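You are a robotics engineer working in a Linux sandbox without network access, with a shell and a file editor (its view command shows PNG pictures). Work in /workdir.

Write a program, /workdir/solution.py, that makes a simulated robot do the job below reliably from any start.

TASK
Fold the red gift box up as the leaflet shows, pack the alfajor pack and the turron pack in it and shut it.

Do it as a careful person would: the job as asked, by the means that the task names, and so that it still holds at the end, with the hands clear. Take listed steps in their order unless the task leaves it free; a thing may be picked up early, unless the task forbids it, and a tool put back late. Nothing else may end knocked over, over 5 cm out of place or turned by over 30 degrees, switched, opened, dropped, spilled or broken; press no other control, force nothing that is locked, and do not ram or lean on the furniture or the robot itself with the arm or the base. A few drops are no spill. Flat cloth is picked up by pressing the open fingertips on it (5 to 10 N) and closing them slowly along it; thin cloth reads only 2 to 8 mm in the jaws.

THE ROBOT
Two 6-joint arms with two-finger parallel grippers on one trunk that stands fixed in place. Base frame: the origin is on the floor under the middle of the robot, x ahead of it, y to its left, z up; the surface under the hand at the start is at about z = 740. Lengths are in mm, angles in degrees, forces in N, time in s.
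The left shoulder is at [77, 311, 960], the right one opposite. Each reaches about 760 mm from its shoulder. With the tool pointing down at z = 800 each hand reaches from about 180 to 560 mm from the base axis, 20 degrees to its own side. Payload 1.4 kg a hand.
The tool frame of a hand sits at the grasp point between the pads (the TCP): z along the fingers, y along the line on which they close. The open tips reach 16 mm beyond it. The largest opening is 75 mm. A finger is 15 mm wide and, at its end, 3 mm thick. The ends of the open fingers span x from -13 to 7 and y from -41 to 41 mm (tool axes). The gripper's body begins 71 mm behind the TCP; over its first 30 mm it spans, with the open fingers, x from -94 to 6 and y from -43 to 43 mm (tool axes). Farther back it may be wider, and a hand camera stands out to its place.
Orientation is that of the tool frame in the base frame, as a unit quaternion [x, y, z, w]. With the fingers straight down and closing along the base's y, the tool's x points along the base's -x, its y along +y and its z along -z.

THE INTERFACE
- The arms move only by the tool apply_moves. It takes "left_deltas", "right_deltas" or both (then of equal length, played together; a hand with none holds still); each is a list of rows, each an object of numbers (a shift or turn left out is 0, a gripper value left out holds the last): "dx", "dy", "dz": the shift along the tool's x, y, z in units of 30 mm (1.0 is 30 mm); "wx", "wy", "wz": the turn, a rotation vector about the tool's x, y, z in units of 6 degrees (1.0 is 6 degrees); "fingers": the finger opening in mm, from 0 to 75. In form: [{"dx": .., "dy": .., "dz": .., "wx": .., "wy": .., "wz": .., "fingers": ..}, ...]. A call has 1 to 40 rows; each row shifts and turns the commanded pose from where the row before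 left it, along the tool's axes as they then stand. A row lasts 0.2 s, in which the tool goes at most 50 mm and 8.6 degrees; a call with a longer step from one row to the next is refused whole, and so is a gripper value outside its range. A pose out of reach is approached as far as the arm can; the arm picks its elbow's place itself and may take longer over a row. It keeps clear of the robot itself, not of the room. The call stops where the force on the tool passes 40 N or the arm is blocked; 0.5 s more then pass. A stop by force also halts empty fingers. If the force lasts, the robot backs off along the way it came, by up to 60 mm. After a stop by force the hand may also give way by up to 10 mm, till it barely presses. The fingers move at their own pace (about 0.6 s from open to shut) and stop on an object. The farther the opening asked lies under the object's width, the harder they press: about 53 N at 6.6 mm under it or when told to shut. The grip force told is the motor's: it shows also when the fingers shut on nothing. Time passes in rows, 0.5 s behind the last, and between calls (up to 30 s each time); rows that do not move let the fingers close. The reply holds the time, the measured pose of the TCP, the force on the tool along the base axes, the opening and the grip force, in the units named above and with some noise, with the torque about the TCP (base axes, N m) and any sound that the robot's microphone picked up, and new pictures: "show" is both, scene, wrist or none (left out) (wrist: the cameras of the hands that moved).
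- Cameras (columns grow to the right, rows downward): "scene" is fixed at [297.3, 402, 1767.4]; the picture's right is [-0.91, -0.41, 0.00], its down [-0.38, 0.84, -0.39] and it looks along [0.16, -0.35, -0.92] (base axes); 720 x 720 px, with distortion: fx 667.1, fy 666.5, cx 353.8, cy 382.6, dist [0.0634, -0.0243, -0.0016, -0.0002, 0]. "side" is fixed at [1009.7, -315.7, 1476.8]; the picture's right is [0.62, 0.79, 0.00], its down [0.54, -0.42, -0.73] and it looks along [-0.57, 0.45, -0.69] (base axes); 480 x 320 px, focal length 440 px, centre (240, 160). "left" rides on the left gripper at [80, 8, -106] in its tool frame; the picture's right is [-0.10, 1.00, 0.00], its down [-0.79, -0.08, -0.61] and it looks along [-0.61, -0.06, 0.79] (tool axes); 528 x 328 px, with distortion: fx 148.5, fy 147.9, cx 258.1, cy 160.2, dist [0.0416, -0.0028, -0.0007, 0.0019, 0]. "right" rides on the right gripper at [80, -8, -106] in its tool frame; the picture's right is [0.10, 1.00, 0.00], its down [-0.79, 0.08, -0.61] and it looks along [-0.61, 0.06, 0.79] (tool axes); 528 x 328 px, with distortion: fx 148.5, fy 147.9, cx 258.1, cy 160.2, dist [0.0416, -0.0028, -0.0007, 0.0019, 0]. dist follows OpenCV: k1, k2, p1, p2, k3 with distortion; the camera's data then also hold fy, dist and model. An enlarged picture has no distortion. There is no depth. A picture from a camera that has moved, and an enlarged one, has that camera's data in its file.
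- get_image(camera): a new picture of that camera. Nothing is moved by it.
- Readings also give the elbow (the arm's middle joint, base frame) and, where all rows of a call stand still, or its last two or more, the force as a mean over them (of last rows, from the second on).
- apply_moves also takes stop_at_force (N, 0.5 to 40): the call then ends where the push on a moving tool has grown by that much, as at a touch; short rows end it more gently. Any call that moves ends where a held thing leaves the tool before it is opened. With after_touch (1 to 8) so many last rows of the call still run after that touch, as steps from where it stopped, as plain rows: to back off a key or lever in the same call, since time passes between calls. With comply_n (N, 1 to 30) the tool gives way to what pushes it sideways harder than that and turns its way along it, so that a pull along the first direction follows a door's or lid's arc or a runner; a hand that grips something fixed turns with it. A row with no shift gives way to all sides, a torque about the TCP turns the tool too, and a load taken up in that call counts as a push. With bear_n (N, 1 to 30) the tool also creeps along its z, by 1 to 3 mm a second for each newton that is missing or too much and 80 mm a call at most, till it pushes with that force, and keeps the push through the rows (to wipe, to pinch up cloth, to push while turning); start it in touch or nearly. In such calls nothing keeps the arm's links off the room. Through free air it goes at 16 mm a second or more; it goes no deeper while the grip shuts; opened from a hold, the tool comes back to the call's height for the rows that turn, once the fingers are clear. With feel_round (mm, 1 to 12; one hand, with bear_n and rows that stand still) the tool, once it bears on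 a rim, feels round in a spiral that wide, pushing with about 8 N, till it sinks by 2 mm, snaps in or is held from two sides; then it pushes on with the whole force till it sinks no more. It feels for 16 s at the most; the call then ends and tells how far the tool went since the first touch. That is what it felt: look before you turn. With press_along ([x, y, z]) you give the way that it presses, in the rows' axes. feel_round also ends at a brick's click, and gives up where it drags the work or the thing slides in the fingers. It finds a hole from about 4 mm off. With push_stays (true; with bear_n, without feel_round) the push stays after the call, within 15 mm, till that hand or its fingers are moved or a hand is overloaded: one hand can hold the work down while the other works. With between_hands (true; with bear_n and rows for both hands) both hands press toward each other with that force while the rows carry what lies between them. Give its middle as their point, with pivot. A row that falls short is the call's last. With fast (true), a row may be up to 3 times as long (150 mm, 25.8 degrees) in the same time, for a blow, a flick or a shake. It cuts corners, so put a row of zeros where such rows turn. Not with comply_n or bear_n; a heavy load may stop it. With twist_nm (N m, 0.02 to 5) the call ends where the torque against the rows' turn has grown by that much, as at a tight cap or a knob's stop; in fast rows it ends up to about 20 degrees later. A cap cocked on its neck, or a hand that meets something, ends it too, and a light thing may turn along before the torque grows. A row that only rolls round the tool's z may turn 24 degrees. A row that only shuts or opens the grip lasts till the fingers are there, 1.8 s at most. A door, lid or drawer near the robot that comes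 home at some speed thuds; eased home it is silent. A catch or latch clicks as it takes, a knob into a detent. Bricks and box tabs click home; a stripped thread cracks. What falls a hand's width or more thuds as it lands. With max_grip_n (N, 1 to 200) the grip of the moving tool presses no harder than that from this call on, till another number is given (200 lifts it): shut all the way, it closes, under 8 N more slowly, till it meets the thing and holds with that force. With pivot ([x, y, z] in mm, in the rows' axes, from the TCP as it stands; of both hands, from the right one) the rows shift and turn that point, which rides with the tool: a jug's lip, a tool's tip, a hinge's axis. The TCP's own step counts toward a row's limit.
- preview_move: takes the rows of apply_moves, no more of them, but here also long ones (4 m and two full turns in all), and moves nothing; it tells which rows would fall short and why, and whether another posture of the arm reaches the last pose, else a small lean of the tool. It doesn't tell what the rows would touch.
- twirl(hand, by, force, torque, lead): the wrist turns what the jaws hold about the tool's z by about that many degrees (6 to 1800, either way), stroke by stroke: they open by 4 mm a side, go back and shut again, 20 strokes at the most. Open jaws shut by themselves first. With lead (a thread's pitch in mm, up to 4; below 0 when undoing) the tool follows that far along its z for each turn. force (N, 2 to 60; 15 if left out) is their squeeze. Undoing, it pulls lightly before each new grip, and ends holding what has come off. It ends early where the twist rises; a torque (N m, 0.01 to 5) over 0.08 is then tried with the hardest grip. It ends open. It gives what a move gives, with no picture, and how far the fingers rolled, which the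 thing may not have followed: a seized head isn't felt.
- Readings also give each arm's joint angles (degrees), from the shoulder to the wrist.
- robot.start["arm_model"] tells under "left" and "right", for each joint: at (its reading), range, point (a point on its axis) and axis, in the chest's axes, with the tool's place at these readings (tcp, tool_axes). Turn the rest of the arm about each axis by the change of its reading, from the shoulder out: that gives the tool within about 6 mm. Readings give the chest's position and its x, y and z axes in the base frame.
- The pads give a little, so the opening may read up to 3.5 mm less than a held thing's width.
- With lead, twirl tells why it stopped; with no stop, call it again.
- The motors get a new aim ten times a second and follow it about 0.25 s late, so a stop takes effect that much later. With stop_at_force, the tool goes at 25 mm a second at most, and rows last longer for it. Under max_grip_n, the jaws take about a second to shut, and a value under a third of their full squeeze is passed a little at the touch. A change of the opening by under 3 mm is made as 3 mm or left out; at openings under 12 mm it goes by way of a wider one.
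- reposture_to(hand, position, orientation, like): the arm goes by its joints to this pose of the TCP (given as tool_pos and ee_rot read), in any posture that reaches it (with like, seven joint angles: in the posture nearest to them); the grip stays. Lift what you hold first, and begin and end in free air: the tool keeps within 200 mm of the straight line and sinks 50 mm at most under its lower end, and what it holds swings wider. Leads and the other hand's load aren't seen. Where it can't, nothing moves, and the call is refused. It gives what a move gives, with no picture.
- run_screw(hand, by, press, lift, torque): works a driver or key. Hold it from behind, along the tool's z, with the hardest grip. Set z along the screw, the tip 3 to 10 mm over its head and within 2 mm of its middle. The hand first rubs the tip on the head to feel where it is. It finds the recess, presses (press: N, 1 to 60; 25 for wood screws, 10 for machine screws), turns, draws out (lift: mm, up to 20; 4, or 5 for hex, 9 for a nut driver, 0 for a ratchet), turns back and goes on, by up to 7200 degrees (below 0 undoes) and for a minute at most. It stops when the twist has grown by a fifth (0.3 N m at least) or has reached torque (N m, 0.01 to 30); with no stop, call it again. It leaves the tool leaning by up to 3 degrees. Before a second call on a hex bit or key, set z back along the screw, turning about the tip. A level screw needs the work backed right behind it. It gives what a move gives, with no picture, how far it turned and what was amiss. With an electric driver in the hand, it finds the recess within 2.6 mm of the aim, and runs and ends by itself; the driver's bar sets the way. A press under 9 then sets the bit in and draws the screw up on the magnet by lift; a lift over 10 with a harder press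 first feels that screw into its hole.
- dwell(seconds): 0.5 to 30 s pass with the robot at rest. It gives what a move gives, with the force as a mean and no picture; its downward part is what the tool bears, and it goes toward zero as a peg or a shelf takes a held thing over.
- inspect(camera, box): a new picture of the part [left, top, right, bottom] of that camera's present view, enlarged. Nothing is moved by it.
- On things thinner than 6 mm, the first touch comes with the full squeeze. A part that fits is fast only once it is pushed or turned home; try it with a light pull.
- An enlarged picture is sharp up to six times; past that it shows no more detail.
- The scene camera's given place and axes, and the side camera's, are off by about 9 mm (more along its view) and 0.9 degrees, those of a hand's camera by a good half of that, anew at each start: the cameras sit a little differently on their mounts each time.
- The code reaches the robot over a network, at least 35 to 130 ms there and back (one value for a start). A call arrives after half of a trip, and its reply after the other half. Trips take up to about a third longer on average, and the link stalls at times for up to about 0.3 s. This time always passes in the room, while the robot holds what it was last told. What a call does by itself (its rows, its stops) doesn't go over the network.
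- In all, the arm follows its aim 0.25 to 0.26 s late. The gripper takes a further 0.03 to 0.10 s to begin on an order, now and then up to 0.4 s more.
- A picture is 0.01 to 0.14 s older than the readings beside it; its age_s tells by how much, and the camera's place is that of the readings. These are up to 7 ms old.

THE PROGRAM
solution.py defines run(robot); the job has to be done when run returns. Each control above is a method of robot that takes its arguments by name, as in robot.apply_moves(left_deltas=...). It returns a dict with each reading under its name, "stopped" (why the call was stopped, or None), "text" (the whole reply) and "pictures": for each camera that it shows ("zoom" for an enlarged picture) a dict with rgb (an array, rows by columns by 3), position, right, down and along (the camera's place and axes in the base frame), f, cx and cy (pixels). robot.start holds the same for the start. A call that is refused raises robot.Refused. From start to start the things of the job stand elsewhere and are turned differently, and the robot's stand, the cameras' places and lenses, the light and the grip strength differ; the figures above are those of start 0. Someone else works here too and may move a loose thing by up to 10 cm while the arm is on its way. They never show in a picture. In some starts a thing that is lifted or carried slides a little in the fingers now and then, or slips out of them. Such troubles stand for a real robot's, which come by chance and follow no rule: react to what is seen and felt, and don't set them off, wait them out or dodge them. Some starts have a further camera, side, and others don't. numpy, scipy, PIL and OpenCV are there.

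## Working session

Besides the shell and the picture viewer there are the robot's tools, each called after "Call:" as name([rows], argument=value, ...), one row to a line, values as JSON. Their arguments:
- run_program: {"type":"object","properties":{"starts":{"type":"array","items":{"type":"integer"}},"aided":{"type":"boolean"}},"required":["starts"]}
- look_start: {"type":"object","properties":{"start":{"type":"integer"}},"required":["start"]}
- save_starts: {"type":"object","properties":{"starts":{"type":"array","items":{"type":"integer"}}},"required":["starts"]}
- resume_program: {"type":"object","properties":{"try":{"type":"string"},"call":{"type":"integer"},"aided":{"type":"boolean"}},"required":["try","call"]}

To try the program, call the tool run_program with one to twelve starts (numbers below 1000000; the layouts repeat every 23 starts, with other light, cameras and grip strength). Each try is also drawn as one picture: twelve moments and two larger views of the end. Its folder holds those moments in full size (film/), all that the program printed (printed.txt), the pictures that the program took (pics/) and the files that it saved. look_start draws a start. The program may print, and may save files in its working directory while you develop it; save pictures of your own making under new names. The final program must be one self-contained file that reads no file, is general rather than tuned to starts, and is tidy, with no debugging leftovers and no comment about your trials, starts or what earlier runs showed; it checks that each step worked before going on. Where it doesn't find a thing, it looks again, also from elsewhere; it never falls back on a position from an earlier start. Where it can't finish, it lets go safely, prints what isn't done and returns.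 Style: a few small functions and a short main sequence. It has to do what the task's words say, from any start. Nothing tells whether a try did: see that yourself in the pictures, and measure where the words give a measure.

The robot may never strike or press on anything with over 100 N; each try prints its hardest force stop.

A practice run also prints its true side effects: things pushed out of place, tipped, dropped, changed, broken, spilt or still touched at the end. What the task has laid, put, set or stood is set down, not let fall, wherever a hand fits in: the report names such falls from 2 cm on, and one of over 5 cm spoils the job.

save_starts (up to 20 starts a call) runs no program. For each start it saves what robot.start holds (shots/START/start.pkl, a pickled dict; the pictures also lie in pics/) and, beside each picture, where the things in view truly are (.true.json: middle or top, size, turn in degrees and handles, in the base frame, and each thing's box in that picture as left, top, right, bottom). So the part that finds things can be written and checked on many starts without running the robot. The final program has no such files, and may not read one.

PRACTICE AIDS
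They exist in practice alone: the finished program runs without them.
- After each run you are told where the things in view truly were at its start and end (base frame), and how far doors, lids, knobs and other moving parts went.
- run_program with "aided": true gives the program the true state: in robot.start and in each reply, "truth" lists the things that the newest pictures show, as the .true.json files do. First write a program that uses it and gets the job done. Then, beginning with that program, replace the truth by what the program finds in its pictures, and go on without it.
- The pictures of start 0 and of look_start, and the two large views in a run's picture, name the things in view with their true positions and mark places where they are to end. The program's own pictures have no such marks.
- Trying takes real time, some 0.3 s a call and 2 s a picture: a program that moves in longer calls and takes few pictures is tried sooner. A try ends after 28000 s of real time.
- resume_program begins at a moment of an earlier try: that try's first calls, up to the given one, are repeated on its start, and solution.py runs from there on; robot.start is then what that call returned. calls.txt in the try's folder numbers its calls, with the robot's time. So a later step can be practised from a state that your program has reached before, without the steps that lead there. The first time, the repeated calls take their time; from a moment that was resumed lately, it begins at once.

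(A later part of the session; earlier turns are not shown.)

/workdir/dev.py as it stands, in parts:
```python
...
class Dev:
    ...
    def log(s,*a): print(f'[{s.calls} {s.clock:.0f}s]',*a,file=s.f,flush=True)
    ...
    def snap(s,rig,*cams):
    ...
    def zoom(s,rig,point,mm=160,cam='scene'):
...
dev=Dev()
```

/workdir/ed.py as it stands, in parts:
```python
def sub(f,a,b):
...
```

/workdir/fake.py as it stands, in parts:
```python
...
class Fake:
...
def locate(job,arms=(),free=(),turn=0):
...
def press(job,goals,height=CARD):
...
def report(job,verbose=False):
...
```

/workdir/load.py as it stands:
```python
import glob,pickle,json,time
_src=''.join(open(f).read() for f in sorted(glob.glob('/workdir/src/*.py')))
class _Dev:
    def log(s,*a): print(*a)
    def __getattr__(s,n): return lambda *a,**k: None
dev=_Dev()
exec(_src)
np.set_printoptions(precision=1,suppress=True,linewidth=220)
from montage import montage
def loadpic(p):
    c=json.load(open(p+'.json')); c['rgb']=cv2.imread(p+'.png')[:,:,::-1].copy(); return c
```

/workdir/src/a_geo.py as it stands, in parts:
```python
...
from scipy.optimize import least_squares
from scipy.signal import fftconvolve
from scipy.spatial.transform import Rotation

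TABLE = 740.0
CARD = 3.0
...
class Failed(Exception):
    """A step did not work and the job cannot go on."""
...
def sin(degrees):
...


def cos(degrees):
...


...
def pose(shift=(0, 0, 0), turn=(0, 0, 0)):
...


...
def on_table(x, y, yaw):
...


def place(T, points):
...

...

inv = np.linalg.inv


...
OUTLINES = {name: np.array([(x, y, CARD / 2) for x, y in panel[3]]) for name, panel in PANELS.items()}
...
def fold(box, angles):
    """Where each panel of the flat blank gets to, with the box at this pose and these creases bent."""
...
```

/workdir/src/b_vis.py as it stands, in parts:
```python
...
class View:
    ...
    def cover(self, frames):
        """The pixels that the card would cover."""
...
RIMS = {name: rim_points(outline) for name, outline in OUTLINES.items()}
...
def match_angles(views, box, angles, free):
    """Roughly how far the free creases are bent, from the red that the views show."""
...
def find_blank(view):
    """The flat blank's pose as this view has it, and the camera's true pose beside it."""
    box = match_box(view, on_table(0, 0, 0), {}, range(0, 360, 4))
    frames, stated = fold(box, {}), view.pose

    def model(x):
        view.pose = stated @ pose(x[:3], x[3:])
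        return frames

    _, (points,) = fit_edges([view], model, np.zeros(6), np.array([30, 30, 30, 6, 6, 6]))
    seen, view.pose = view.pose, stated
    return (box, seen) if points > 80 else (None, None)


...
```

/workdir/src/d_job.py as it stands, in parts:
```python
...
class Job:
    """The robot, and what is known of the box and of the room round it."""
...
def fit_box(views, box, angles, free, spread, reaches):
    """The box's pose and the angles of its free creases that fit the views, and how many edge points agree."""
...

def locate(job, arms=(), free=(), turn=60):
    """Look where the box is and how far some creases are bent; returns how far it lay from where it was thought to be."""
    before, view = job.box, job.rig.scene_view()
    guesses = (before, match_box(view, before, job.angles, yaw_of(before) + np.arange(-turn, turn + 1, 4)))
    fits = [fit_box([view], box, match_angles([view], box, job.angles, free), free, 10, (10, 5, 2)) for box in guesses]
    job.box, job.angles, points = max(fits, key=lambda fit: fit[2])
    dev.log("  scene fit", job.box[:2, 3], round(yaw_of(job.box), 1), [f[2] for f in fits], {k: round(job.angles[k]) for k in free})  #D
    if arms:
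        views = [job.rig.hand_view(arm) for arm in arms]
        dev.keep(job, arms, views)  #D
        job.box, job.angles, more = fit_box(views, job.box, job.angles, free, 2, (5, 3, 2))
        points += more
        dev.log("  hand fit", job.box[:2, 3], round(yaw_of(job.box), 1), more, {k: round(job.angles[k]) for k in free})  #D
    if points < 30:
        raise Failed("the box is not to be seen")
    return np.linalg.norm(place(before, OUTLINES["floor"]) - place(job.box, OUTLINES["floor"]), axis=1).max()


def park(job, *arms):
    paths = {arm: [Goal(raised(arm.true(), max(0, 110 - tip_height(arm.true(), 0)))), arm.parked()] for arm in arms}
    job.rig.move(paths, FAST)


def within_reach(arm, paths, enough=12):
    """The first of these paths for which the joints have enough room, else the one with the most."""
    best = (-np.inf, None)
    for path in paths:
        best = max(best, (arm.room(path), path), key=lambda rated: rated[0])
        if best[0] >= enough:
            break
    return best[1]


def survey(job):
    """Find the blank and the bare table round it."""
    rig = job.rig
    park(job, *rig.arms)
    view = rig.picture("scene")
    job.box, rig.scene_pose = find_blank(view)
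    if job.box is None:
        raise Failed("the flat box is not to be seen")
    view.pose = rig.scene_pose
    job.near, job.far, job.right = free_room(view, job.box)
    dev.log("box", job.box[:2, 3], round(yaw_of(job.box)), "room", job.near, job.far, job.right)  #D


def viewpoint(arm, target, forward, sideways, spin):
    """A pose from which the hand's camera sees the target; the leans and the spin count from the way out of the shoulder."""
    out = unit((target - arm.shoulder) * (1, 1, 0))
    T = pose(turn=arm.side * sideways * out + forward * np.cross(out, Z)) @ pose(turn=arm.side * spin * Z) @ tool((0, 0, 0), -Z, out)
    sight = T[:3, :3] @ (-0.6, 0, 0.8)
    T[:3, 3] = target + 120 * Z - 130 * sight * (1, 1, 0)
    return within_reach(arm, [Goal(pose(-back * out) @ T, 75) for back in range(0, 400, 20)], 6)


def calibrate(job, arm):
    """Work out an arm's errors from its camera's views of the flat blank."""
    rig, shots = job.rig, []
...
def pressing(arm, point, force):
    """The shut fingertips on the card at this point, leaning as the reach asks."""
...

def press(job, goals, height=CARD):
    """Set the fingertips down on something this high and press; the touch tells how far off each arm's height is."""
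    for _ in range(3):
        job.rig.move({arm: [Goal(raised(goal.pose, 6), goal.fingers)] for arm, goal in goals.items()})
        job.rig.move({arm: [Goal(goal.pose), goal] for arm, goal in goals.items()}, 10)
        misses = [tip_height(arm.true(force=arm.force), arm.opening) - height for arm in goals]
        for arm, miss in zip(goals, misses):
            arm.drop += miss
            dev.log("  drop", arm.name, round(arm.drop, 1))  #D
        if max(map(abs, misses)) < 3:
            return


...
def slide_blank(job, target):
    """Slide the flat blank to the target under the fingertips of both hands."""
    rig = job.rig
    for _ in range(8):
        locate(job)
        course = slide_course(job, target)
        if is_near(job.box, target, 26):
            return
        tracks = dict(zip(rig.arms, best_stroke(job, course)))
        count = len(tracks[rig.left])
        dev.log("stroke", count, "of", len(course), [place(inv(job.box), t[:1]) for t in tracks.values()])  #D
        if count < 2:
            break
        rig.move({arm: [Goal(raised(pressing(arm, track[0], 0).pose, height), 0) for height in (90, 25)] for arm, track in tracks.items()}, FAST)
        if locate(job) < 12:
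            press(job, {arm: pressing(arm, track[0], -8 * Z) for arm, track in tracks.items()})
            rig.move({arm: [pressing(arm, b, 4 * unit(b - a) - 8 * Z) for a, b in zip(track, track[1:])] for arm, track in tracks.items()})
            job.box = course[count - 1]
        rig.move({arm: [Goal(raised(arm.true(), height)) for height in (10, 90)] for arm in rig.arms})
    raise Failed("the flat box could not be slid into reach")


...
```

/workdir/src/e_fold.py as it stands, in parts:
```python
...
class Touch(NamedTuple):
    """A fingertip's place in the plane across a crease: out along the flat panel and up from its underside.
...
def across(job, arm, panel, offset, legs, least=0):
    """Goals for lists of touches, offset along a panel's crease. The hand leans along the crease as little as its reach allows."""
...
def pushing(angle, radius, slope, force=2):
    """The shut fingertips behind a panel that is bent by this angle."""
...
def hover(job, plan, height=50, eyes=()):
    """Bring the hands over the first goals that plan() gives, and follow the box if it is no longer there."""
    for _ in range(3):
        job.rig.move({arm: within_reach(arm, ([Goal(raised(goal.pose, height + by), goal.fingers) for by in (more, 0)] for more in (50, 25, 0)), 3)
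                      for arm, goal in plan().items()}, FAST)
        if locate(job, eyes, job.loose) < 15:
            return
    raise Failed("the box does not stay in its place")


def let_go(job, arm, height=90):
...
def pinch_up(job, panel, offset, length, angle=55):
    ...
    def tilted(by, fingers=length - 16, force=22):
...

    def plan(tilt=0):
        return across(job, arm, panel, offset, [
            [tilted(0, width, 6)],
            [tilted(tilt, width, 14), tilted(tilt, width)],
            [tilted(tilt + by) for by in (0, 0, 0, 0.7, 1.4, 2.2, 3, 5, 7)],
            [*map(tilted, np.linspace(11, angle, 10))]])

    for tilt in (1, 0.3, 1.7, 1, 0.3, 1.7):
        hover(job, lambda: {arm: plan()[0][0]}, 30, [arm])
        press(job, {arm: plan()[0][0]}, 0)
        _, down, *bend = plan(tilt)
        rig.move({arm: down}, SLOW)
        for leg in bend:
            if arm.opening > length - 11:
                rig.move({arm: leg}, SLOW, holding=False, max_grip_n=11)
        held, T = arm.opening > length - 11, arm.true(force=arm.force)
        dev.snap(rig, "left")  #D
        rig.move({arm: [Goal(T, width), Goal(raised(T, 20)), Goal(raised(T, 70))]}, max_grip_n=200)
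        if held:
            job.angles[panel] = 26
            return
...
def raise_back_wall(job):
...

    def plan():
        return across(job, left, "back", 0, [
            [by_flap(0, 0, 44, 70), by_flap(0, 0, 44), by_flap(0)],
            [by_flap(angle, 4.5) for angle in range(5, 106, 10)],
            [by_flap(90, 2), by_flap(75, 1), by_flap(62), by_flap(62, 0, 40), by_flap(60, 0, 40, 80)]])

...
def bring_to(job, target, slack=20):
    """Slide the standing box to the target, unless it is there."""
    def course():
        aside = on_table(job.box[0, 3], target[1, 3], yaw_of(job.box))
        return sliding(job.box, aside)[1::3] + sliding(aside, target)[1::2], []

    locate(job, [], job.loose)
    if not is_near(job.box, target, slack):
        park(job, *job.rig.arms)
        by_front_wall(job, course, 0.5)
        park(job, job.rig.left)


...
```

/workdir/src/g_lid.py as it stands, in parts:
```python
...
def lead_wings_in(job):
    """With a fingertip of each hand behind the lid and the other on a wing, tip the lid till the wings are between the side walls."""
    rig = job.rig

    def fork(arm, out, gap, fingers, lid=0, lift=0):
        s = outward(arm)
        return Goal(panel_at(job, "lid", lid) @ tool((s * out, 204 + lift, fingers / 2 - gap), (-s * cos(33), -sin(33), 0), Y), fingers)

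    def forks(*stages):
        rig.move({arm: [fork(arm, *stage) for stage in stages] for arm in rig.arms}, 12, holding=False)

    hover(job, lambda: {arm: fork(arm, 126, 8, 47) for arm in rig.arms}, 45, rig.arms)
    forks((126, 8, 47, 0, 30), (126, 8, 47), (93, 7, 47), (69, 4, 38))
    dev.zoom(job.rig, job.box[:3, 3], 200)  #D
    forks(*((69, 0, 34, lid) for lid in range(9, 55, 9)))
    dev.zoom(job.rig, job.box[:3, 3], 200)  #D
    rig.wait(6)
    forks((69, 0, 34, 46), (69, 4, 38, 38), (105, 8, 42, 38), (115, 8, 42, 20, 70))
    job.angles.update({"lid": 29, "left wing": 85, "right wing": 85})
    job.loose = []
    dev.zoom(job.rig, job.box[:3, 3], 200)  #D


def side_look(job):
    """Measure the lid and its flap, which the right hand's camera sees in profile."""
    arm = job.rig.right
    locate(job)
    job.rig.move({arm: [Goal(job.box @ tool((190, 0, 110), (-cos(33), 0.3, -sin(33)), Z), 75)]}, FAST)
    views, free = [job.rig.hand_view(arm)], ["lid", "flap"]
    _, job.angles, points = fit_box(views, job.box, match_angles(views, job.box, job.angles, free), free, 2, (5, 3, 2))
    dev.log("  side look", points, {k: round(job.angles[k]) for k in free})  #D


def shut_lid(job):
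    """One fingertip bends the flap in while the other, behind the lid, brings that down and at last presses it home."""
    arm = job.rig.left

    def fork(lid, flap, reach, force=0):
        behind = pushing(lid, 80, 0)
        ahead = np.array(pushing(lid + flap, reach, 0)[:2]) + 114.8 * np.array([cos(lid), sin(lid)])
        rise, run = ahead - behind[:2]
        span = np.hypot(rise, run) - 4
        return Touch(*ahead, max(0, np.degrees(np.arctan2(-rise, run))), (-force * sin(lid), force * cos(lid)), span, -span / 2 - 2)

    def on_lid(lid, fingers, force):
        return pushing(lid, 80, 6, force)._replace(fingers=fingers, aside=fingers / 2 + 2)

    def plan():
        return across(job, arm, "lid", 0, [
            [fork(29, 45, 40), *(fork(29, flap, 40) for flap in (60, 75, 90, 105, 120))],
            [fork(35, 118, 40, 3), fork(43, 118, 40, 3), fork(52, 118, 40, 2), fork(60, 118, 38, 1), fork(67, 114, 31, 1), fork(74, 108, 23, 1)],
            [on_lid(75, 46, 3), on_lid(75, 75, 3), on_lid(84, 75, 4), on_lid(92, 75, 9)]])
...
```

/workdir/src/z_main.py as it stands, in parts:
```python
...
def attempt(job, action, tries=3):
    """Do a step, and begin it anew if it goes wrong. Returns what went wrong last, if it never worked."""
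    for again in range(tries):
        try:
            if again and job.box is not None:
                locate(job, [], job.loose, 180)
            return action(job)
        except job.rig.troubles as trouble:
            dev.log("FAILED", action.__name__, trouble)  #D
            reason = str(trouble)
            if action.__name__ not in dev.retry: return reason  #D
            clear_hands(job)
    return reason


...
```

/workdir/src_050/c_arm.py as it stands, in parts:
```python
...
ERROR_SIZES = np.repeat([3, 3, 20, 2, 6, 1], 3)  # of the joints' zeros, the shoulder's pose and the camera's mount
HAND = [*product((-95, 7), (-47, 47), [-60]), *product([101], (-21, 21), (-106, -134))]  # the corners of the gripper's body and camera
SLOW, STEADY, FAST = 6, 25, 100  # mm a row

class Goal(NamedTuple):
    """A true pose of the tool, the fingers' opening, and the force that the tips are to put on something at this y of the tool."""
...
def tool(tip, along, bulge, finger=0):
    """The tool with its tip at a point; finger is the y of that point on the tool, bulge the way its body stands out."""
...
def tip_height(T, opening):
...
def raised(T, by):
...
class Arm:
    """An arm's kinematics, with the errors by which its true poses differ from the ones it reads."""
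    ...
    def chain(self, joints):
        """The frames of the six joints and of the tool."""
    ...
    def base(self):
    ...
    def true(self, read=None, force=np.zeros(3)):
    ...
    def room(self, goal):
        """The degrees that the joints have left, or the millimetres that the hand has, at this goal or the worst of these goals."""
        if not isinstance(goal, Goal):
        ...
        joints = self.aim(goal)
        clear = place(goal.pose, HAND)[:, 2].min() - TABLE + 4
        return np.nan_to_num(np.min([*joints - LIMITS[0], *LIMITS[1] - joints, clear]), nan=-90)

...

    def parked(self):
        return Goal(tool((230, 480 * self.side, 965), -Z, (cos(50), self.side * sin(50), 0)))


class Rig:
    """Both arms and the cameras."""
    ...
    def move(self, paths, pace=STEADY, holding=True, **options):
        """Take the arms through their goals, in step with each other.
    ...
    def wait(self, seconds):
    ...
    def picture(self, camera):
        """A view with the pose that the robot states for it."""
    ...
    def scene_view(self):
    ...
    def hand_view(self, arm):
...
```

View /workdir/v/a.png

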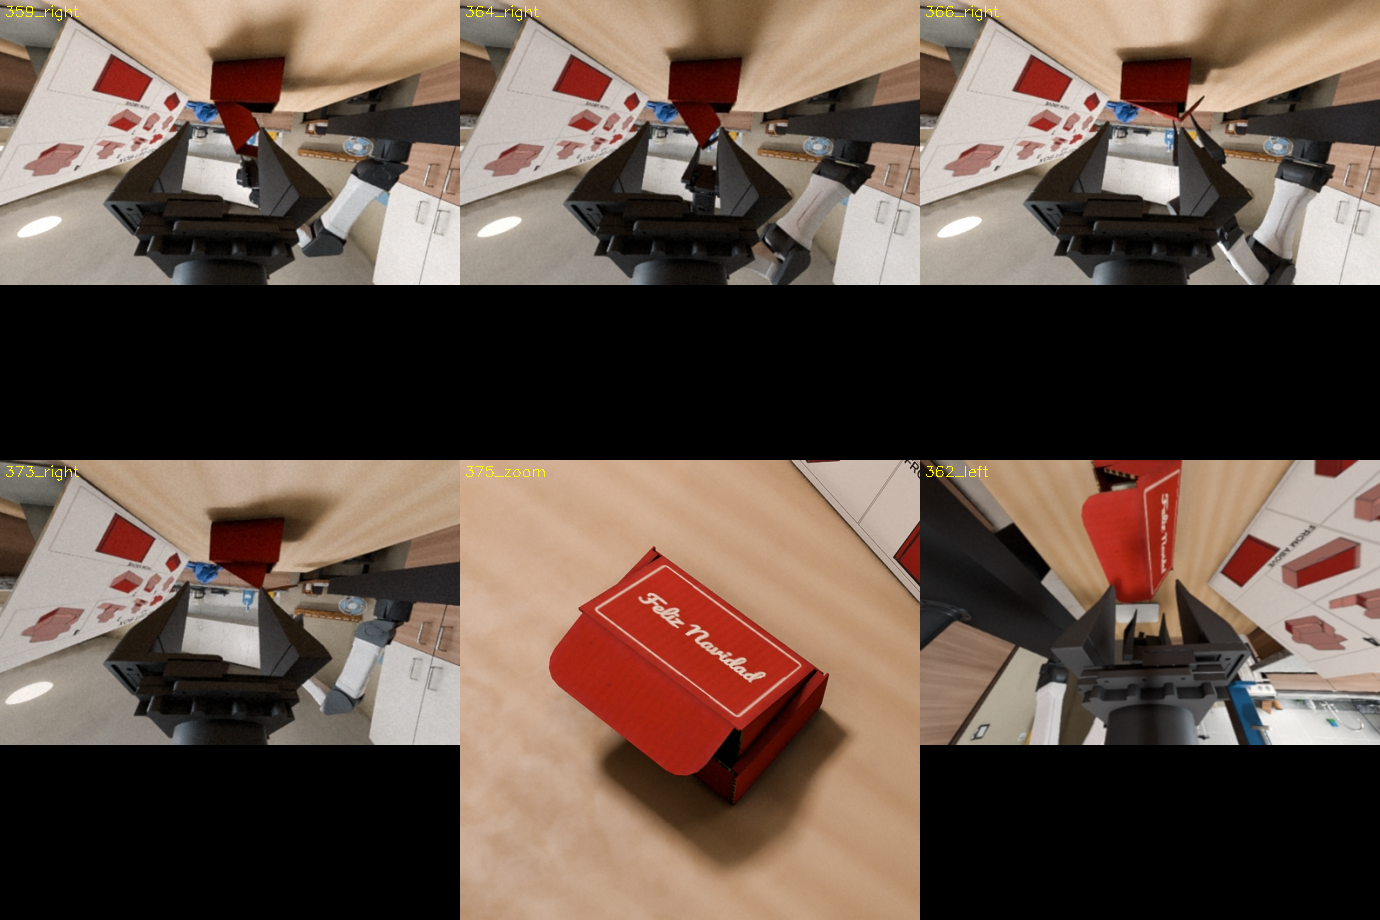

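```bash
cd /workdir && cat ed.py
cat > t.py <<'E'
from ed import sub
sub('a','from scipy.signal import fftconvolve\n','from scipy.signal import fftconvolve\nfrom scipy.spatial import cKDTree\n')
sub('a','''inv = np.linalg.inv
''','''def first_good(options, merit, enough):
    """The first option with enough merit, else the one with the most."""
    best = (-np.inf, None)
    for option in options:
        best = max(best, (merit(option), option), key=lambda rated: rated[0])
        if best[0] >= enough:
            break
    return best[1]


inv = np.linalg.inv
''')
sub('c','''HAND = [*product((-95, 7), (-47, 47), [-60]), *product([101], (-21, 21), (-106, -134))]  # the corners of the gripper's body and camera
''','''BODY = [*product((-95, -44, 7), (-47, 0, 47), [-60]), *product([101], (-21, 21), (-106, -134))]  # the gripper's outermost points
HAND = BODY + [*product((-74, -14, 45), [0], [-120]), (-44, 0, -166), *product([0], (-30, 0, 30), (16, -20)), *product([-45], (-40, 40), [-30])]
''')
sub('c','place(goal.pose, HAND)[:, 2].min()','place(goal.pose, BODY)[:, 2].min()')
sub('c','''    def parked(self):
        return Goal(tool((230, 480 * self.side, 965), -Z, (cos(50), self.side * sin(50), 0)))
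''','''    def parked(self, eye):
        """A pose at the robot's side, in which the hand does not hide the middle of the table from a camera at eye."""
        def aside(goal):
            rays = place(goal.pose, HAND) - eye
            return np.linalg.norm(eye + rays * (TABLE - eye[2]) / rays[:, 2:] - (430, 130, TABLE), axis=1).min()

        ways = [np.array([cos(bearing), self.side * sin(bearing), 0]) for bearing in (47, 70, 95)]
        return first_good((Goal(tool(self.shoulder + 250 * way, -Z, way)) for way in ways), aside, 280)
''')
sub('d','''def locate(job, arms=(), free=(), turn=60):''','''def locate(job, arms=(), free=()):''')
sub('d','np.arange(-turn, turn + 1, 4)','np.arange(-88, 89, 4)')
sub('d','''    job.box, job.angles, points = max(fits, key=lambda fit: fit[2])
''','''    job.box, job.angles, points = fits[fits[1][2] > fits[0][2] + 25]
''')
sub('d','''    if points < 30:
''','''    if points < 30 and (view.cover(fold(job.box, job.angles)) * view.card).sum() < 0:
''')
sub('d','''def park(job, *arms):
    paths = {arm: [Goal(raised(arm.true(), max(0, 110 - tip_height(arm.true(), 0)))), arm.parked()] for arm in arms}
    job.rig.move(paths, FAST)


def within_reach(arm, paths, enough=12):
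    """The first of these paths for which the joints have enough room, else the one with the most."""
    best = (-np.inf, None)
    for path in paths:
        best = max(best, (arm.room(path), path), key=lambda rated: rated[0])
        if best[0] >= enough:
            break
    return best[1]
''','''def within_reach(arm, paths, enough=12):
    """The first of these paths for which the joints have enough room, else the one with the most."""
    return first_good(paths, arm.room, enough)


def route(job, arm, goal):
    """A way up, across and down to the goal that keeps the hand as clear of the box and of the table as its reach allows."""
    card = [np.zeros((1, 3))]
    if job.box is not None:
        for name, frame in fold(job.box, job.angles).items():
            card += [place(frame, np.linspace(RIMS[name][::2, 0], OUTLINES[name].mean(0), 5).reshape(-1, 3))] if name else []
    card = cKDTree(np.concatenate(card))

    def merit(path):
        if arm.room(path[:2]) < 2 or arm.room(goal) < 0:
            return -1e6
        stops = [arm.joints(arm.command), *map(arm.aim, path)]
        joints = [q for a, b in zip(stops, stops[1:]) for q in np.linspace(a, b, 2 + int(abs(b - a).max() / 3))[1:]]
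        hand = np.concatenate([place(arm.base() @ arm.chain(q + arm.errors[:6])[-1], HAND) for q in joints])
        gaps = np.minimum(card.query(hand, distance_upper_bound=30)[0], hand[:, 2] - TABLE - 25)
        return -((30 - gaps).clip(0) ** 2).sum() - 2 * len(joints)

    ways = [[Goal(raised(arm.true(), up)), Goal(raised(goal.pose, down), goal.fingers), goal]
            for up, down in product((0, 50, 110, 190), (0, 25, 50, 110, 190))]
    return max(ways, key=merit)


def go(job, goals):
    job.rig.move({arm: route(job, arm, goal) for arm, goal in goals.items()}, FAST)


def park(job, *arms):
    go(job, {arm: arm.parked(job.rig.scene_pose[:3, 3]) for arm in arms})
''')
sub('d','''    rig = job.rig
    park(job, *rig.arms)
    view = rig.picture("scene")
    job.box, rig.scene_pose = find_blank(view)
    if job.box is None:
        raise Failed("the flat box is not to be seen")
    view.pose = rig.scene_pose
''','''    rig = job.rig
    rig.scene_pose = rig.picture("scene").pose
    park(job, *rig.arms)
    view = rig.scene_view()
    job.box = find_blank(view)
    rig.scene_pose = view.pose
''')
sub('b','''    """The flat blank's pose as this view has it, and the camera's true pose beside it."""''','''    """The flat blank's pose as this view has it; the view's own pose is put right by the blank's outline."""''')
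sub('b','''    seen, view.pose = view.pose, stated
    return (box, seen) if points > 80 else (None, None)
''','''    if points < 80:
        raise Failed("the flat box is not to be seen")
    return box
''')
sub('d','''def press(job, goals, height=CARD):
    """Set the fingertips down on something this high and press; the touch tells how far off each arm's height is."""
    for _ in range(3):
        job.rig.move({arm: [Goal(raised(goal.pose, 6), goal.fingers)] for arm, goal in goals.items()})
        job.rig.move({arm: [Goal(goal.pose), goal] for arm, goal in goals.items()}, 10)
        misses = [tip_height(arm.true(force=arm.force), arm.opening) - height for arm in goals]
        for arm, miss in zip(goals, misses):
            arm.drop += miss
            dev.log("  drop", arm.name, round(arm.drop, 1))  #D
        if max(map(abs, misses)) < 3:
            return
''','''def press(job, goals):
    """Set the fingertips down and press, in stages; where they come to rest tells how far off each arm's height is."""
    for _ in range(3):
        drops = np.array([arm.drop for arm in goals])
        job.rig.move({arm: [Goal(raised(goal.pose, height), goal.fingers) for height in (6, 0)] for arm, goal in goals.items()}, 10)
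        for share in (0.4, 0.8, 1):
            job.rig.move({arm: [goal._replace(force=share * goal.force)] for arm, goal in goals.items()})
            for arm, goal in goals.items():
                arm.drop += (place(arm.true(force=arm.force), 16 * Z) - place(goal.pose, 16 * Z))[2]
        dev.log("  drop", [round(arm.drop, 1) for arm in goals])  #D
        if abs(drops - [arm.drop for arm in goals]).max() < 4:
            return
''')
sub('d','''        rig.move({arm: [Goal(raised(pressing(arm, track[0], 0).pose, height), 0) for height in (90, 25)] for arm, track in tracks.items()}, FAST)
''','''        go(job, {arm: Goal(raised(pressing(arm, track[0], 0).pose, 25), 0) for arm, track in tracks.items()})
''')
sub('e','''        job.rig.move({arm: within_reach(arm, ([Goal(raised(goal.pose, height + by), goal.fingers) for by in (more, 0)] for more in (50, 25, 0)), 3)
                      for arm, goal in plan().items()}, FAST)
''','''        go(job, {arm: Goal(raised(goal.pose, height), goal.fingers) for arm, goal in plan().items()})
''')
sub('e','''            [tilted(0, width, 6)],
            [tilted(tilt, width, 14), tilted(tilt, width)],
''','''            [tilted(tilt, width)],
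''')
sub('e','def plan(tilt=0):','def plan():')
sub('e','''        press(job, {arm: plan()[0][0]}, 0)
        _, down, *bend = plan(tilt)
        rig.move({arm: down}, SLOW)
''','''        (down,), *bend = plan()
        press(job, {arm: down})
''')
sub('z','locate(job, [], job.loose, 180)','locate(job, [], job.loose)')
E
python3 t.py; grep -n "find_blank" *.py | grep -v solution | head -5; cat t28.py; sed -n 1,200p fake.py | cut -c1-200
```

```text
def sub(f,a,b):
    f=f if '/' in f or f.endswith('.py') else [x for x in __import__('glob').glob('/workdir/src/*.py') if x.split('/')[-1][0]==f][0]
    s=open(f).read(); assert s.count(a)==1,(f,a,s.count(a)); open(f,'w').write(s.replace(a,b))
t.py:90:    job.box, rig.scene_pose = find_blank(view)
t.py:98:    job.box = find_blank(view)
t1.py:7:    c=prep(s['pictures']['scene']); T=campose(c); t0=time.time(); sc,x,y,yaw=find_blank(c,T); B=flat(x,y,yaw)
t13.py:5:    box,v.pose=find_blank(v)
t22.py:6:    v=View(st['pictures']['scene']); box,sp=find_blank(v); v.pose=sp
exec(open('fake.py').read())
import sys,os
from multiprocessing import Pool
ROOM={0:(260,760,-128),1:(192,690,-180),2:(296,740,-66),3:(236,724,-24),4:(284,720,10),5:(224,688,-120),6:(272,752,-252),7:(348,868,-152),8:(296,756,-216),9:(268,760,-110),10:(236,724,-54),11:(176,664,-112),12:(292,712,-124),13:(168,652,-197),14:(240,672,-136),15:(244,700,29),16:(304,780,-152),17:(188,655,-174),18:(280,736,-148),19:(236,696,-170),20:(244,744,-192),21:(336,792,-64),22:(152,620,-144)}
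if not os.path.exists('packs.pkl'):
    P={}
    for n in range(23):
        st=pickle.load(open(f'shots/{n}/start.pkl','rb')); v=View(st['pictures']['scene']); box,v.pose=find_blank(v)
        P[n]=box,{k:find_label(v,k,pose((450,-100,TABLE+28)),380) for k in LABELS}
    pickle.dump(P,open('packs.pkl','wb'))
P=pickle.load(open('packs.pkl','rb'))
class V: pass
Rig.scene_view=lambda s:None; Rig.hand_view=lambda s,a:None
packed=lambda *a:True
STEPS=eval(sys.argv[2]) if len(sys.argv)>2 else (loosen_front,loosen_flap,raise_back_wall,raise_front_wall,fold_left_ears,fold_right_ears,close_right_side,close_left_side,pack_alfajor,pack_turron,fold_flap,fold_wings,lead_wings_in,shut_lid)
Fake.hold=lambda s,h: 48 if s.pack else min(s.w[h],66)
def f(n):
    global find_label
    box,packs=P[n]
    good=[p for s,p in packs.values() if s>0.6] or [pose((430,-200,768),30*Z)]
    def find_label(view,name,near,reach): return 1,(packs[name][1] if packs[name][0]>0.6 else good[0])
    job=Job(Fake()); F=job.rig.robot; F.job=job; job.box=box; job.near,job.far,job.right=ROOM[n]; out=[]
    for s in STEPS:
        F.track=[]; F.pack='pack' in s.__name__; F.held=48 if F.pack else 2
        try: s(job)
        except Failed as e: out.append(f'FAILED {s.__name__} {e}'); break
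        r=report(job); v=np.array(r[1:r.index(']')].split(),int) if r else np.full(6,999)
        if (v<(5,215,150,145,12,-9)).any(): out.append(f'{s.__name__} {r[:r.index(" at")]}')
    return f'{n} t={F.t:.0f} '+'; '.join(out)
with Pool(2) as p: print('\n'.join(p.map(f,eval(sys.argv[1]))))
# offline dry run: ideal robot; per call: joint room, wrist x, wrist gap, gripper gap, lowest body point, panels touched
exec(open('load.py').read())
from scipy.spatial import cKDTree
def _box(x0,x1,y0,y1,z0,z1,d=5):
    g=np.stack(np.meshgrid(*[np.linspace(a,b,max(2,int(abs(b-a)/d)+1)) for a,b in((x0,x1),(y0,y1),(z0,z1))],indexing='ij'),-1)
    m=np.ones(g.shape[:3],bool); m[1:-1,1:-1,1:-1]=False; return g[m]
_BODY=np.concatenate([_box(-95,7,-47,47,-86,-60),_box(75,101,-21,21,-134,-106),_box(-14,75,-4,4,-128,-120),
    np.array([(-44+30*cos(a),30*sin(a),z) for a in range(0,360,12) for z in range(-170,-86,6)])])
_ZS=np.arange(16,-60,-3.)
_FING=np.array([(x,y,z) for z in _ZS for x in np.linspace(np.interp(-z,(-16,35,50),(-5,-50,-95)),7,int(4+(16-z)/4)) for y in(0,np.interp(-z,(-16,10,50),(2.5,7.5,27)))])
def gripper_points(w):
    F=_FING.copy(); F[:,1]=np.minimum(47,F[:,1]+w/2); return np.concatenate([F,F*(1,-1,1),_BODY])
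_SPH=np.array([(cos(a)*cos(b),sin(a)*cos(b),sin(b)) for a in range(0,360,15) for b in range(-75,76,15)])
class Fake:
    class Refused(Exception): pass
    def __init__(s):
        s.T={}; s.w={'left':75,'right':75}; s.track=[]; s.t=0; s.n=0
        for h,sd in(('left',1),('right',-1)): s.T[h]=Arm(h,sd).parked().pose
        s.start=s.reply()
    def reply(s):
        r=dict(text='click' if s.low() else '',stopped=None,clock=s.t)
        for h in s.T:
            r[h+'_tool_pos']=s.T[h][:3,3]; r[h+'_ee_rot']=Rotation.from_matrix(s.T[h][:3,:3]).as_quat(); r[h+'_contact_force']=[0,0,10]; r[h+'_gripper_width']=max(s.w[h],s.held); r[h+'_grasp_force']=0
        return r
    held=2
    def low(s): return any(place(T,(1,0,16))[2]<757 for T in s.T.values())
    def apply_moves(s,fast=False,**kw):
        import inspect
        rows={h:kw[h+'_deltas'] for h in s.T if h+'_deltas' in kw}; s.n+=1
        who='/'.join(f.function for f in inspect.stack()[2:5][::-1] if f.function not in('trial','<module>'))+':'+''.join(h[0] for h in rows)
        for i in range(len(next(iter(rows.values())))):
            for h,R in rows.items():
                g=lambda *k: np.array([R[i].get(a,0) for a in k]); d,t=g('dx','dy','dz')*30,g('wx','wy','wz')*6
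                assert np.linalg.norm(d)<(150 if fast else 50) and np.linalg.norm(t)<(25.8 if fast else 8.6),(d,t)
                T0=s.T[h]; s.T[h]=s.T[h]@pose(d,t); s.w[h]=R[i].get('fingers',s.w[h]) if kw.get("max_grip_n",200)>15 or kw.get("max_grip_n")==3 else max(R[i].get('fingers',s.w[h]),s.hold(h))
            s.t+=.2; s.track.append((s.n,who,dict(s.T),dict(s.w),s.job.box,dict(s.job.angles)))
        s.t+=.5; return s.reply()
    def hold(s,h): return min(s.w[h],66)
    def dwell(s,seconds): s.t+=seconds; return s.reply()
def locate(job,arms=(),free=(),turn=0):
    for k in free: job.angles.setdefault(k,0)
    return 0
def side_look(job): job.rig.move({job.rig.right: [Goal(job.box @ tool((190, 0, 110), (-cos(33), 0.3, -sin(33)), Z), 75)]}, FAST)
dev.log=lambda *a:None
_press=press
def press(job,goals,height=CARD):
    job.rig.move({arm: [Goal(raised(goal.pose, 6), goal.fingers)] for arm, goal in goals.items()})
    job.rig.move({arm: [Goal(goal.pose), Goal(goal.pose,goal.fingers)] for arm, goal in goals.items()}, 10)
    assert all(a.room(g)>0 for a,g in goals.items())
def touched(P,box,angles):
    out=set()
    for name,F in fold(box,angles).items():
        if name is None: continue
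        q=place(inv(F),P); q=q[abs(q[:,2]-1.5)<3]; c=OUTLINES[name][:,:2].astype(np.float32)
        q=q[(q[:,:2]>c.min(0)).all(1)&(q[:,:2]<c.max(0)).all(1)]
        if any(cv2.pointPolygonTest(c,(float(x),float(y)),False)>0 for x,y,_ in q): out.add(''.join(w[0] for w in name.split()[:-1]).upper()+name.split()[-1])
    return out
def report(job,verbose=False):
    F=job.rig.robot; out={}; hits={}; names={}; last=None
    for n,who,T1,w,box,angles in F.track:
      for k in((.33,.67,1) if verbose and last else(1,)):
        T={h:last[h]@pose(*[k*v for v in step(last[h],T1[h])]) if last else T1[h] for h in T1}
        W={};G={};A={}
        for a in job.rig.arms:
            q=a.joints(T[a.name]); fr=a.chain(q); W[a.name]=np.linspace(fr[3][:3,3],fr[4][:3,3],5); G[a.name]=place(T[a.name],gripper_points(w[a.name]))
            A[a.name]=(np.concatenate([W[a.name][::2],np.linspace(fr[2][:3,3],fr[3][:3,3],6)])[:,None]+42*_SPH).reshape(-1,3)
        row=[min(np.minimum(a.joints(T[a.name])-LIMITS[0],LIMITS[1]-a.joints(T[a.name])).min() for a in job.rig.arms),
             min(W[h][-1,0] for h in W),min(G[h][G[h][:,2]<930][:,0].min(initial=300) for h in W),np.linalg.norm(W['left'][:,None]-W['right'][None],axis=2).min(),
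             min(99,cKDTree(np.r_[G['left'][::3],A['left']]).query(np.r_[G['right'][::3],A['right']],distance_upper_bound=99)[0].min()),min(G[h][2*len(_FING):,2].min() for h in W)-TABLE]
        out[n]=np.minimum(out.get(n,1e9),row); names[n]=who
        if verbose:
            for h in W:
                if h[0] in who.split(':')[1]: hits.setdefault(n,set()).update(h[0]+'.'+x for x in touched(np.r_[G[h][np.r_[_FING[:,2],_FING[:,2],_BODY[:,2]]<0],A[h]],box,angles))
      last=T1
    if verbose:
        for n,r in out.items():
            if verbose>1 or hits.get(n) or (r<(8,200,145,150,12,8)).any(): print('   ',n,names[n],r.round().astype(int),*sorted(hits.get(n,())))
    if not out: return ''
    A=np.array(list(out.values())); return f'{A.min(0).round().astype(int)} at {np.array(list(out))[A.argmin(0)]} t={F.t:.0f}'
def trial(box,angles,*steps,verbose=False,room=None):
    job=Job(Fake()); job.rig.robot.job=job; job.fail=''; job.box=box; job.angles=dict(angles); job.near,job.far,job.right=room or (box[0,3]-125,box[0,3]+245,box[1,3]-165)
    try:
        for s in steps: s(job)
    except Failed as e: job.fail=f'FAILED {s.__name__} {e}'
    job.rep=report(job,verbose>0 and verbose)
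    if verbose>=0: print(box[:2,3],job.right,job.rep,job.fail)
    return job
```

```bash
cd /workdir && cat > t.py <<'E'
from ed import sub
s=open('src/g_lid.py').read()
a=s.index('    hover(job, lambda: {arm: fork(arm, 126'); 
s=s[:a]+'''    hover(job, lambda: {arm: fork(arm, 126, 8, 47) for arm in rig.arms}, 45, rig.arms)
    forks((126, 8, 47, 0, 30), (126, 8, 47), (93, 7, 47), (69, 4, 38))
    dev.zoom(job.rig, job.box[:3, 3], 200)  #D
    forks(*((69, 0, 34, lid) for lid in range(9, 46, 9)), (71, 0, 30, 54), (73, 0, 26, 61, 2), (74, 0, 24, 68, 3))
    dev.zoom(job.rig, job.box[:3, 3], 200)  #D
    rig.wait(6)
    forks((73, 0, 26, 58), (71, 4, 34, 46), (105, 8, 42, 42), (115, 8, 42, 25, 70))
    job.angles.update({"lid": 38, "left wing": 87, "right wing": 87})
    job.loose = []
    dev.zoom(job.rig, job.box[:3, 3], 200)  #D


def side_look(job):
    """Measure the lid, which the right hand's camera sees in profile, and its flap."""
    rig, free = job.rig, ["lid", "flap"]
    locate(job)
    go(job, {rig.right: Goal(job.box @ tool((190, 0, 110), (-cos(28), 0.3, -sin(28)), Z), 75)})
    views = [rig.hand_view(rig.right), rig.scene_view()]
    for _ in range(2):
        job.angles = match_angles(views, job.box, job.angles, free)
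    job.box, job.angles, points = fit_box(views, job.box, job.angles, free, 4, (7, 4, 2))
    dev.log("  side look", points, {k: round(job.angles[k]) for k in free})  #D


def shut_lid(job):
    """The left hand squeezes flap and lid into a wedge and brings that down; the finger behind the lid then presses it home."""
    rig, arm = job.rig, job.rig.left

    def fork(lid, flap, reach, force=0):
        behind = pushing(lid, 82, 0)
        ahead = np.array(pushing(lid + flap, reach, 0)[:2]) + 114.8 * np.array([cos(lid), sin(lid)])
        rise, run = ahead - behind[:2]
        span = np.hypot(rise, run) - 4
        return Touch(*ahead, max(0, np.degrees(np.arctan2(-rise, run))), (-force * sin(lid), force * cos(lid)), span, -span / 2 - 2)

    def on_lid(lid, fingers, force):
        return pushing(lid, 82, 6, force)._replace(fingers=fingers, aside=fingers / 2 + 2)

    def plan():
        lid, flap = job.angles["lid"], job.angles["flap"]
        wedges = [fork(angle, 135, 33, 1.5)._replace(fingers=0) for angle in np.linspace(lid + 6, 71, 7)]
        return across(job, arm, "lid", 0, [
            [fork(lid, flap - 15, 40), *(fork(*stage) for stage in np.linspace((lid, flap, 40), (lid + 6, 135, 33), 7)), wedges[0]],
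            wedges,
            [fork(72, 125, 28, 2), fork(74, 110, 23, 2), on_lid(75, 46, 3), on_lid(75, 75, 3), on_lid(84, 75, 4), on_lid(92, 75, 9)]])

    side_look(job)
    hover(job, lambda: {arm: plan()[0][0]}, 30, [arm])
    bend, tuck, shut = plan()
    rig.move({arm: bend[:-1]}, 10, holding=False)
    dev.snap(job.rig, "right")  #D
    rig.move({arm: bend[-1:] * 3}, holding=False, max_grip_n=8)
    dev.snap(job.rig, "right")  #D
    if not 14 < arm.opening < 42:
        raise Failed("the flap is not folded under the lid")
    rig.move({arm: tuck}, SLOW)
    dev.snap(job.rig, "right")  #D
    rig.move({arm: shut[:2]}, SLOW, holding=False, max_grip_n=200)
    dev.snap(job.rig, "right")  #D
    rig.move({arm: shut[2:]}, SLOW, holding=False, max_grip_n=200)
    rig.wait(6)
    let_go(job, arm, 60)
    job.angles.update(lid=90, flap=90)
    park(job, arm)
    side_look(job)
    park(job, rig.right)
    dev.zoom(job.rig, job.box[:3, 3], 200)  #D
    if job.angles["lid"] < 82:
        raise Failed("the lid is not shut")
'''
open('src/g_lid.py','w').write(s)
sub('fake.py','Arm(h,sd).parked().pose','Arm(h,sd).parked(np.array([300,0,1800.])).pose')
sub('fake.py','''def side_look(job): job.rig.move({job.rig.right: [Goal(job.box @ tool((190, 0, 110), (-cos(33), 0.3, -sin(33)), Z), 75)]}, FAST)''','''def side_look(job): go(job,{job.rig.right: Goal(job.box @ tool((190, 0, 110), (-cos(28), 0.3, -sin(28)), Z), 75)})
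_init=Rig.__init__
def _i(s,r): _init(s,r); s.scene_pose=pose((300,0,1800))
Rig.__init__=_i''')
sub('t28.py',"Fake.hold=lambda s,h: 48 if s.pack else min(s.w[h],66)","Fake.hold=lambda s,h: 48 if s.pack else 30 if s.lid else min(s.w[h],66)")
sub('t28.py',"F.pack='pack' in s.__name__;","F.pack='pack' in s.__name__; F.lid=s is shut_lid;")
E
python3 t.py; export OMP_NUM_THREADS=1; nproc; time python3 t28.py "range(0,23,2)"; cat > t34.py <<'E'
exec(open('fake.py').read())
Rig.scene_view=lambda s:None; Rig.hand_view=lambda s,a:None
packed=lambda *a:True
def find_label(view,name,near,reach): return 1,pose((430,-200,768),30*Z)
Fake.hold=lambda s,h: 48 if s.pack else 30 if s.lid else min(s.w[h],66)
job=Job(Fake()); F=job.rig.robot; F.job=job; job.box=on_table(400,90,10); job.near,job.far,job.right=260,760,-128
for s in (loosen_front,loosen_flap,raise_back_wall,raise_front_wall,fold_left_ears,fold_right_ears,close_right_side,close_left_side,pack_alfajor,pack_turron,fold_flap,fold_wings,lead_wings_in,shut_lid):
    F.track=[]; F.pack='pack' in s.__name__; F.lid=s is shut_lid; F.held=48 if F.pack else 2
    t=time.time(); s(job); t=time.time()-t
    if s.__name__ in sys.argv[1:] or len(sys.argv)==1: print(s.__name__,f'{t:.1f}s'); report(job,1)
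E
sed -i '1s/^/import sys\n/' t34.py; python3 t34.py | cut -c1-150
```

```text
1
0 t=354 raise_front_wall [ 13 261 228 174  11  30]; fold_left_ears [  2 261 206 340  99  27]; FAILED lead_wings_in the left hand cannot reach [399. 199. 833.]
2 t=368 raise_front_wall [ 13 261 250 173  11  30]; FAILED lead_wings_in the left hand cannot reach [399. 199. 833.]
4 t=355 raise_front_wall [ 13 261 238 174  11  30]; fold_left_ears [  5 256 148 365  99  27]; FAILED lead_wings_in the left hand cannot reach [398. 204. 833.]
6 t=364 raise_front_wall [ 13 261 229 174  11  30]; FAILED lead_wings_in the left hand cannot reach [399. 199. 833.]
8 t=354 raise_front_wall [ 13 261 250 173  11  30]; FAILED lead_wings_in the left hand cannot reach [399. 199. 833.]
10 t=353 raise_front_wall [ 13 261 229 174  11  30]; FAILED lead_wings_in the left hand cannot reach [399. 199. 833.]
12 t=358 raise_front_wall [ 13 261 246 173  11  30]; FAILED lead_wings_in the left hand cannot reach [399. 199. 833.]
14 t=356 raise_front_wall [ 13 261 229 174  11  30]; FAILED lead_wings_in the left hand cannot reach [399. 199. 833.]
16 t=356 raise_front_wall [ 13 261 258 173  11  30]; FAILED lead_wings_in the left hand cannot reach [399. 199. 833.]
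18 t=363 raise_front_wall [ 13 261 234 174  11  30]; FAILED lead_wings_in the left hand cannot reach [399. 199. 833.]
20 t=362 raise_front_wall [ 13 261 229 174  11  30]; FAILED lead_wings_in the left hand cannot reach [399. 199. 833.]
22 t=353 raise_front_wall [ 13 261 200 174  11  30]; fold_left_ears [  4 248 184 334  99  27]; FAILED lead_wings_in the left hand cannot reach [369. 199. 833.]
loosen_front 0.3s
    5 loosen_front/pinch_up:l [ 13 261 286 558  99  57] l.floor l.front
    6 loosen_front/pinch_up:l [ 13 261 250 591  99   5] l.floor
    7 loosen_front/pinch_up:l [ 13 261 250 716  99   5] l.floor
loosen_flap 0.3s
    12 loosen_flap/pinch_up:l [ 13 261 255 770  99   4] l.Rwing l.lid
    13 loosen_flap/pinch_up:l [ 13 261 284 753  99   4] l.Rwing l.lid
raise_back_wall 0.5s
    16 raise_back_wall/press:r [ 24 345 212 597  99  27] r.RFear r.front
    23 raise_back_wall/let_go:r [ 46 349 222 484  99  30] r.RFear r.front
raise_front_wall 0.2s
    28 raise_front_wall/crease:r [ 46 358 229 174  11  30] r.front
fold_left_ears 0.7s
    32 bring_to/park/go:lr [  8 261 300 627  99 296]
    33 by_front_wall/hover/go:l [ 13 261 246 503  99 146] l.flap
    34 fold_ears/bring_to/by_front_wall:l [ 13 261 246 506  99  93] l.front
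    35 bring_to/by_front_wall/crease:l [ 13 261 223 532  99  93] l.Lwing l.back l.flap l.front l.lid
    36 bring_to/by_front_wall/crease:l [ 13 261 247 687  99  93] l.Lwing l.back l.flap l.lid
    43 fold_left_ears/fold_ears/crease:l [ 29 350 300 341  99  27] l.Lwing
fold_right_ears 0.6s
    48 fold_ears/hover/go:lr [  6 307 264 440  99  76] l.Lwing
    49 fold_right_ears/fold_ears/press:l [ 46 352 300 459  99  76] l.Lwing
    53 fold_right_ears/fold_ears/crease:r [ 50 392 300 349  99  27] r.Rwing
    55 fold_right_ears/fold_ears/let_go:l [ 39 445 300 443  99  36] l.Lwing
close_right_side 1.1s
    60 close_right_side/draw_upright:l [ 13 261 300 863  99  30] l.LBear l.LFear
    61 close_right_side/let_go:l [ 13 261 300 874  99  32] l.LBear l.LFear
    64 close_right_side/loosen_side/by_front_wall:l [ 13 261 272 780  99  41] l.front
    65 loosen_side/by_front_wall/crease:l [ 13 261 284 494  99  41] l.front
    66 loosen_side/by_front_wall/crease:l [ 13 260 230 494  99  41] l.front
    71 close_right_side:r [ 16 358 274 251  39  20] r.Rinner r.Router r.Rtop
    74 close_right_side/draw_upright:l [ 17 364 280 352  87  30] l.LBear l.LFear
    75 close_right_side/draw_upright:l [ 17 364 280 355  91  30] l.LBear l.LFear
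    76 close_right_side/lock_side:r [ 17 360 279 296  86  26] r.RBear r.RFear
    77 close_right_side/lock_side:r [ 17 360 283 298  89  26] r.RBear r.RFear
    78 close_right_side/let_go:l [ 17 362 287 301  99  32] l.LBear l.LFear
close_left_side 0.9s
    82 close_left_side/loosen_side/by_front_wall:l [ 13 261 300 632  99 108] l.front
    83 loosen_side/by_front_wall/crease:l [ 13 261 300 573  99  50] l.front
    84 loosen_side/by_front_wall/crease:l [ 13 261 284 553  99  50] l.front
    86 close_left_side:lr [ 30 341 238 430  99  31] r.RFear r.Rinner r.Router r.Rtop
    87 close_left_side:l [ 12 329 247 238  99  20] l.Linner l.Louter l.Ltop
    89 close_left_side/lock_side:l [ 41 345 255 181  84  27] l.LBear l.LFear
pack_alfajor 0.5s
    94 put_pack/bring_to/by_front_wall:l [ 13 261 300 564  99 108] l.front
    95 bring_to/by_front_wall/crease:l [ 13 261 300 575  99 108] l.Linner l.front
    96 bring_to/by_front_wall/crease:l [ 13 261 284 607  99 108] l.Linner
pack_turron 0.2s
fold_flap 0.2s
    115 fold_flap:r [ 13 261 300 682  99 111] r.flap
    116 fold_flap/crease:r [ 13 261 300 682  99 105] r.flap
fold_wings 0.3s
    119 fold_wings/hover/go:lr [  8 261 300 458  99 185]
    122 fold_wings/both:lr [ 18 298 284 245  99  72] l.Lwing r.Rwing
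real	0m55.959s
user	1m49.313s
sys	0m0.218s
Traceback (most recent call last):
  File "/workdir/t34.py", line 10, in <module>
    t=time.time(); s(job); t=time.time()-t
                   ~^^^^^
  File "<string>", line 1337, in lead_wings_in
  File "<string>", line 1332, in forks
  File "<string>", line 520, in move
  File "<string>", line 520, in <genexpr>
  File "<string>", line 480, in row_count
  File "<string>", line 472, in rows
Failed: the left hand cannot reach [399. 199. 833.]
```

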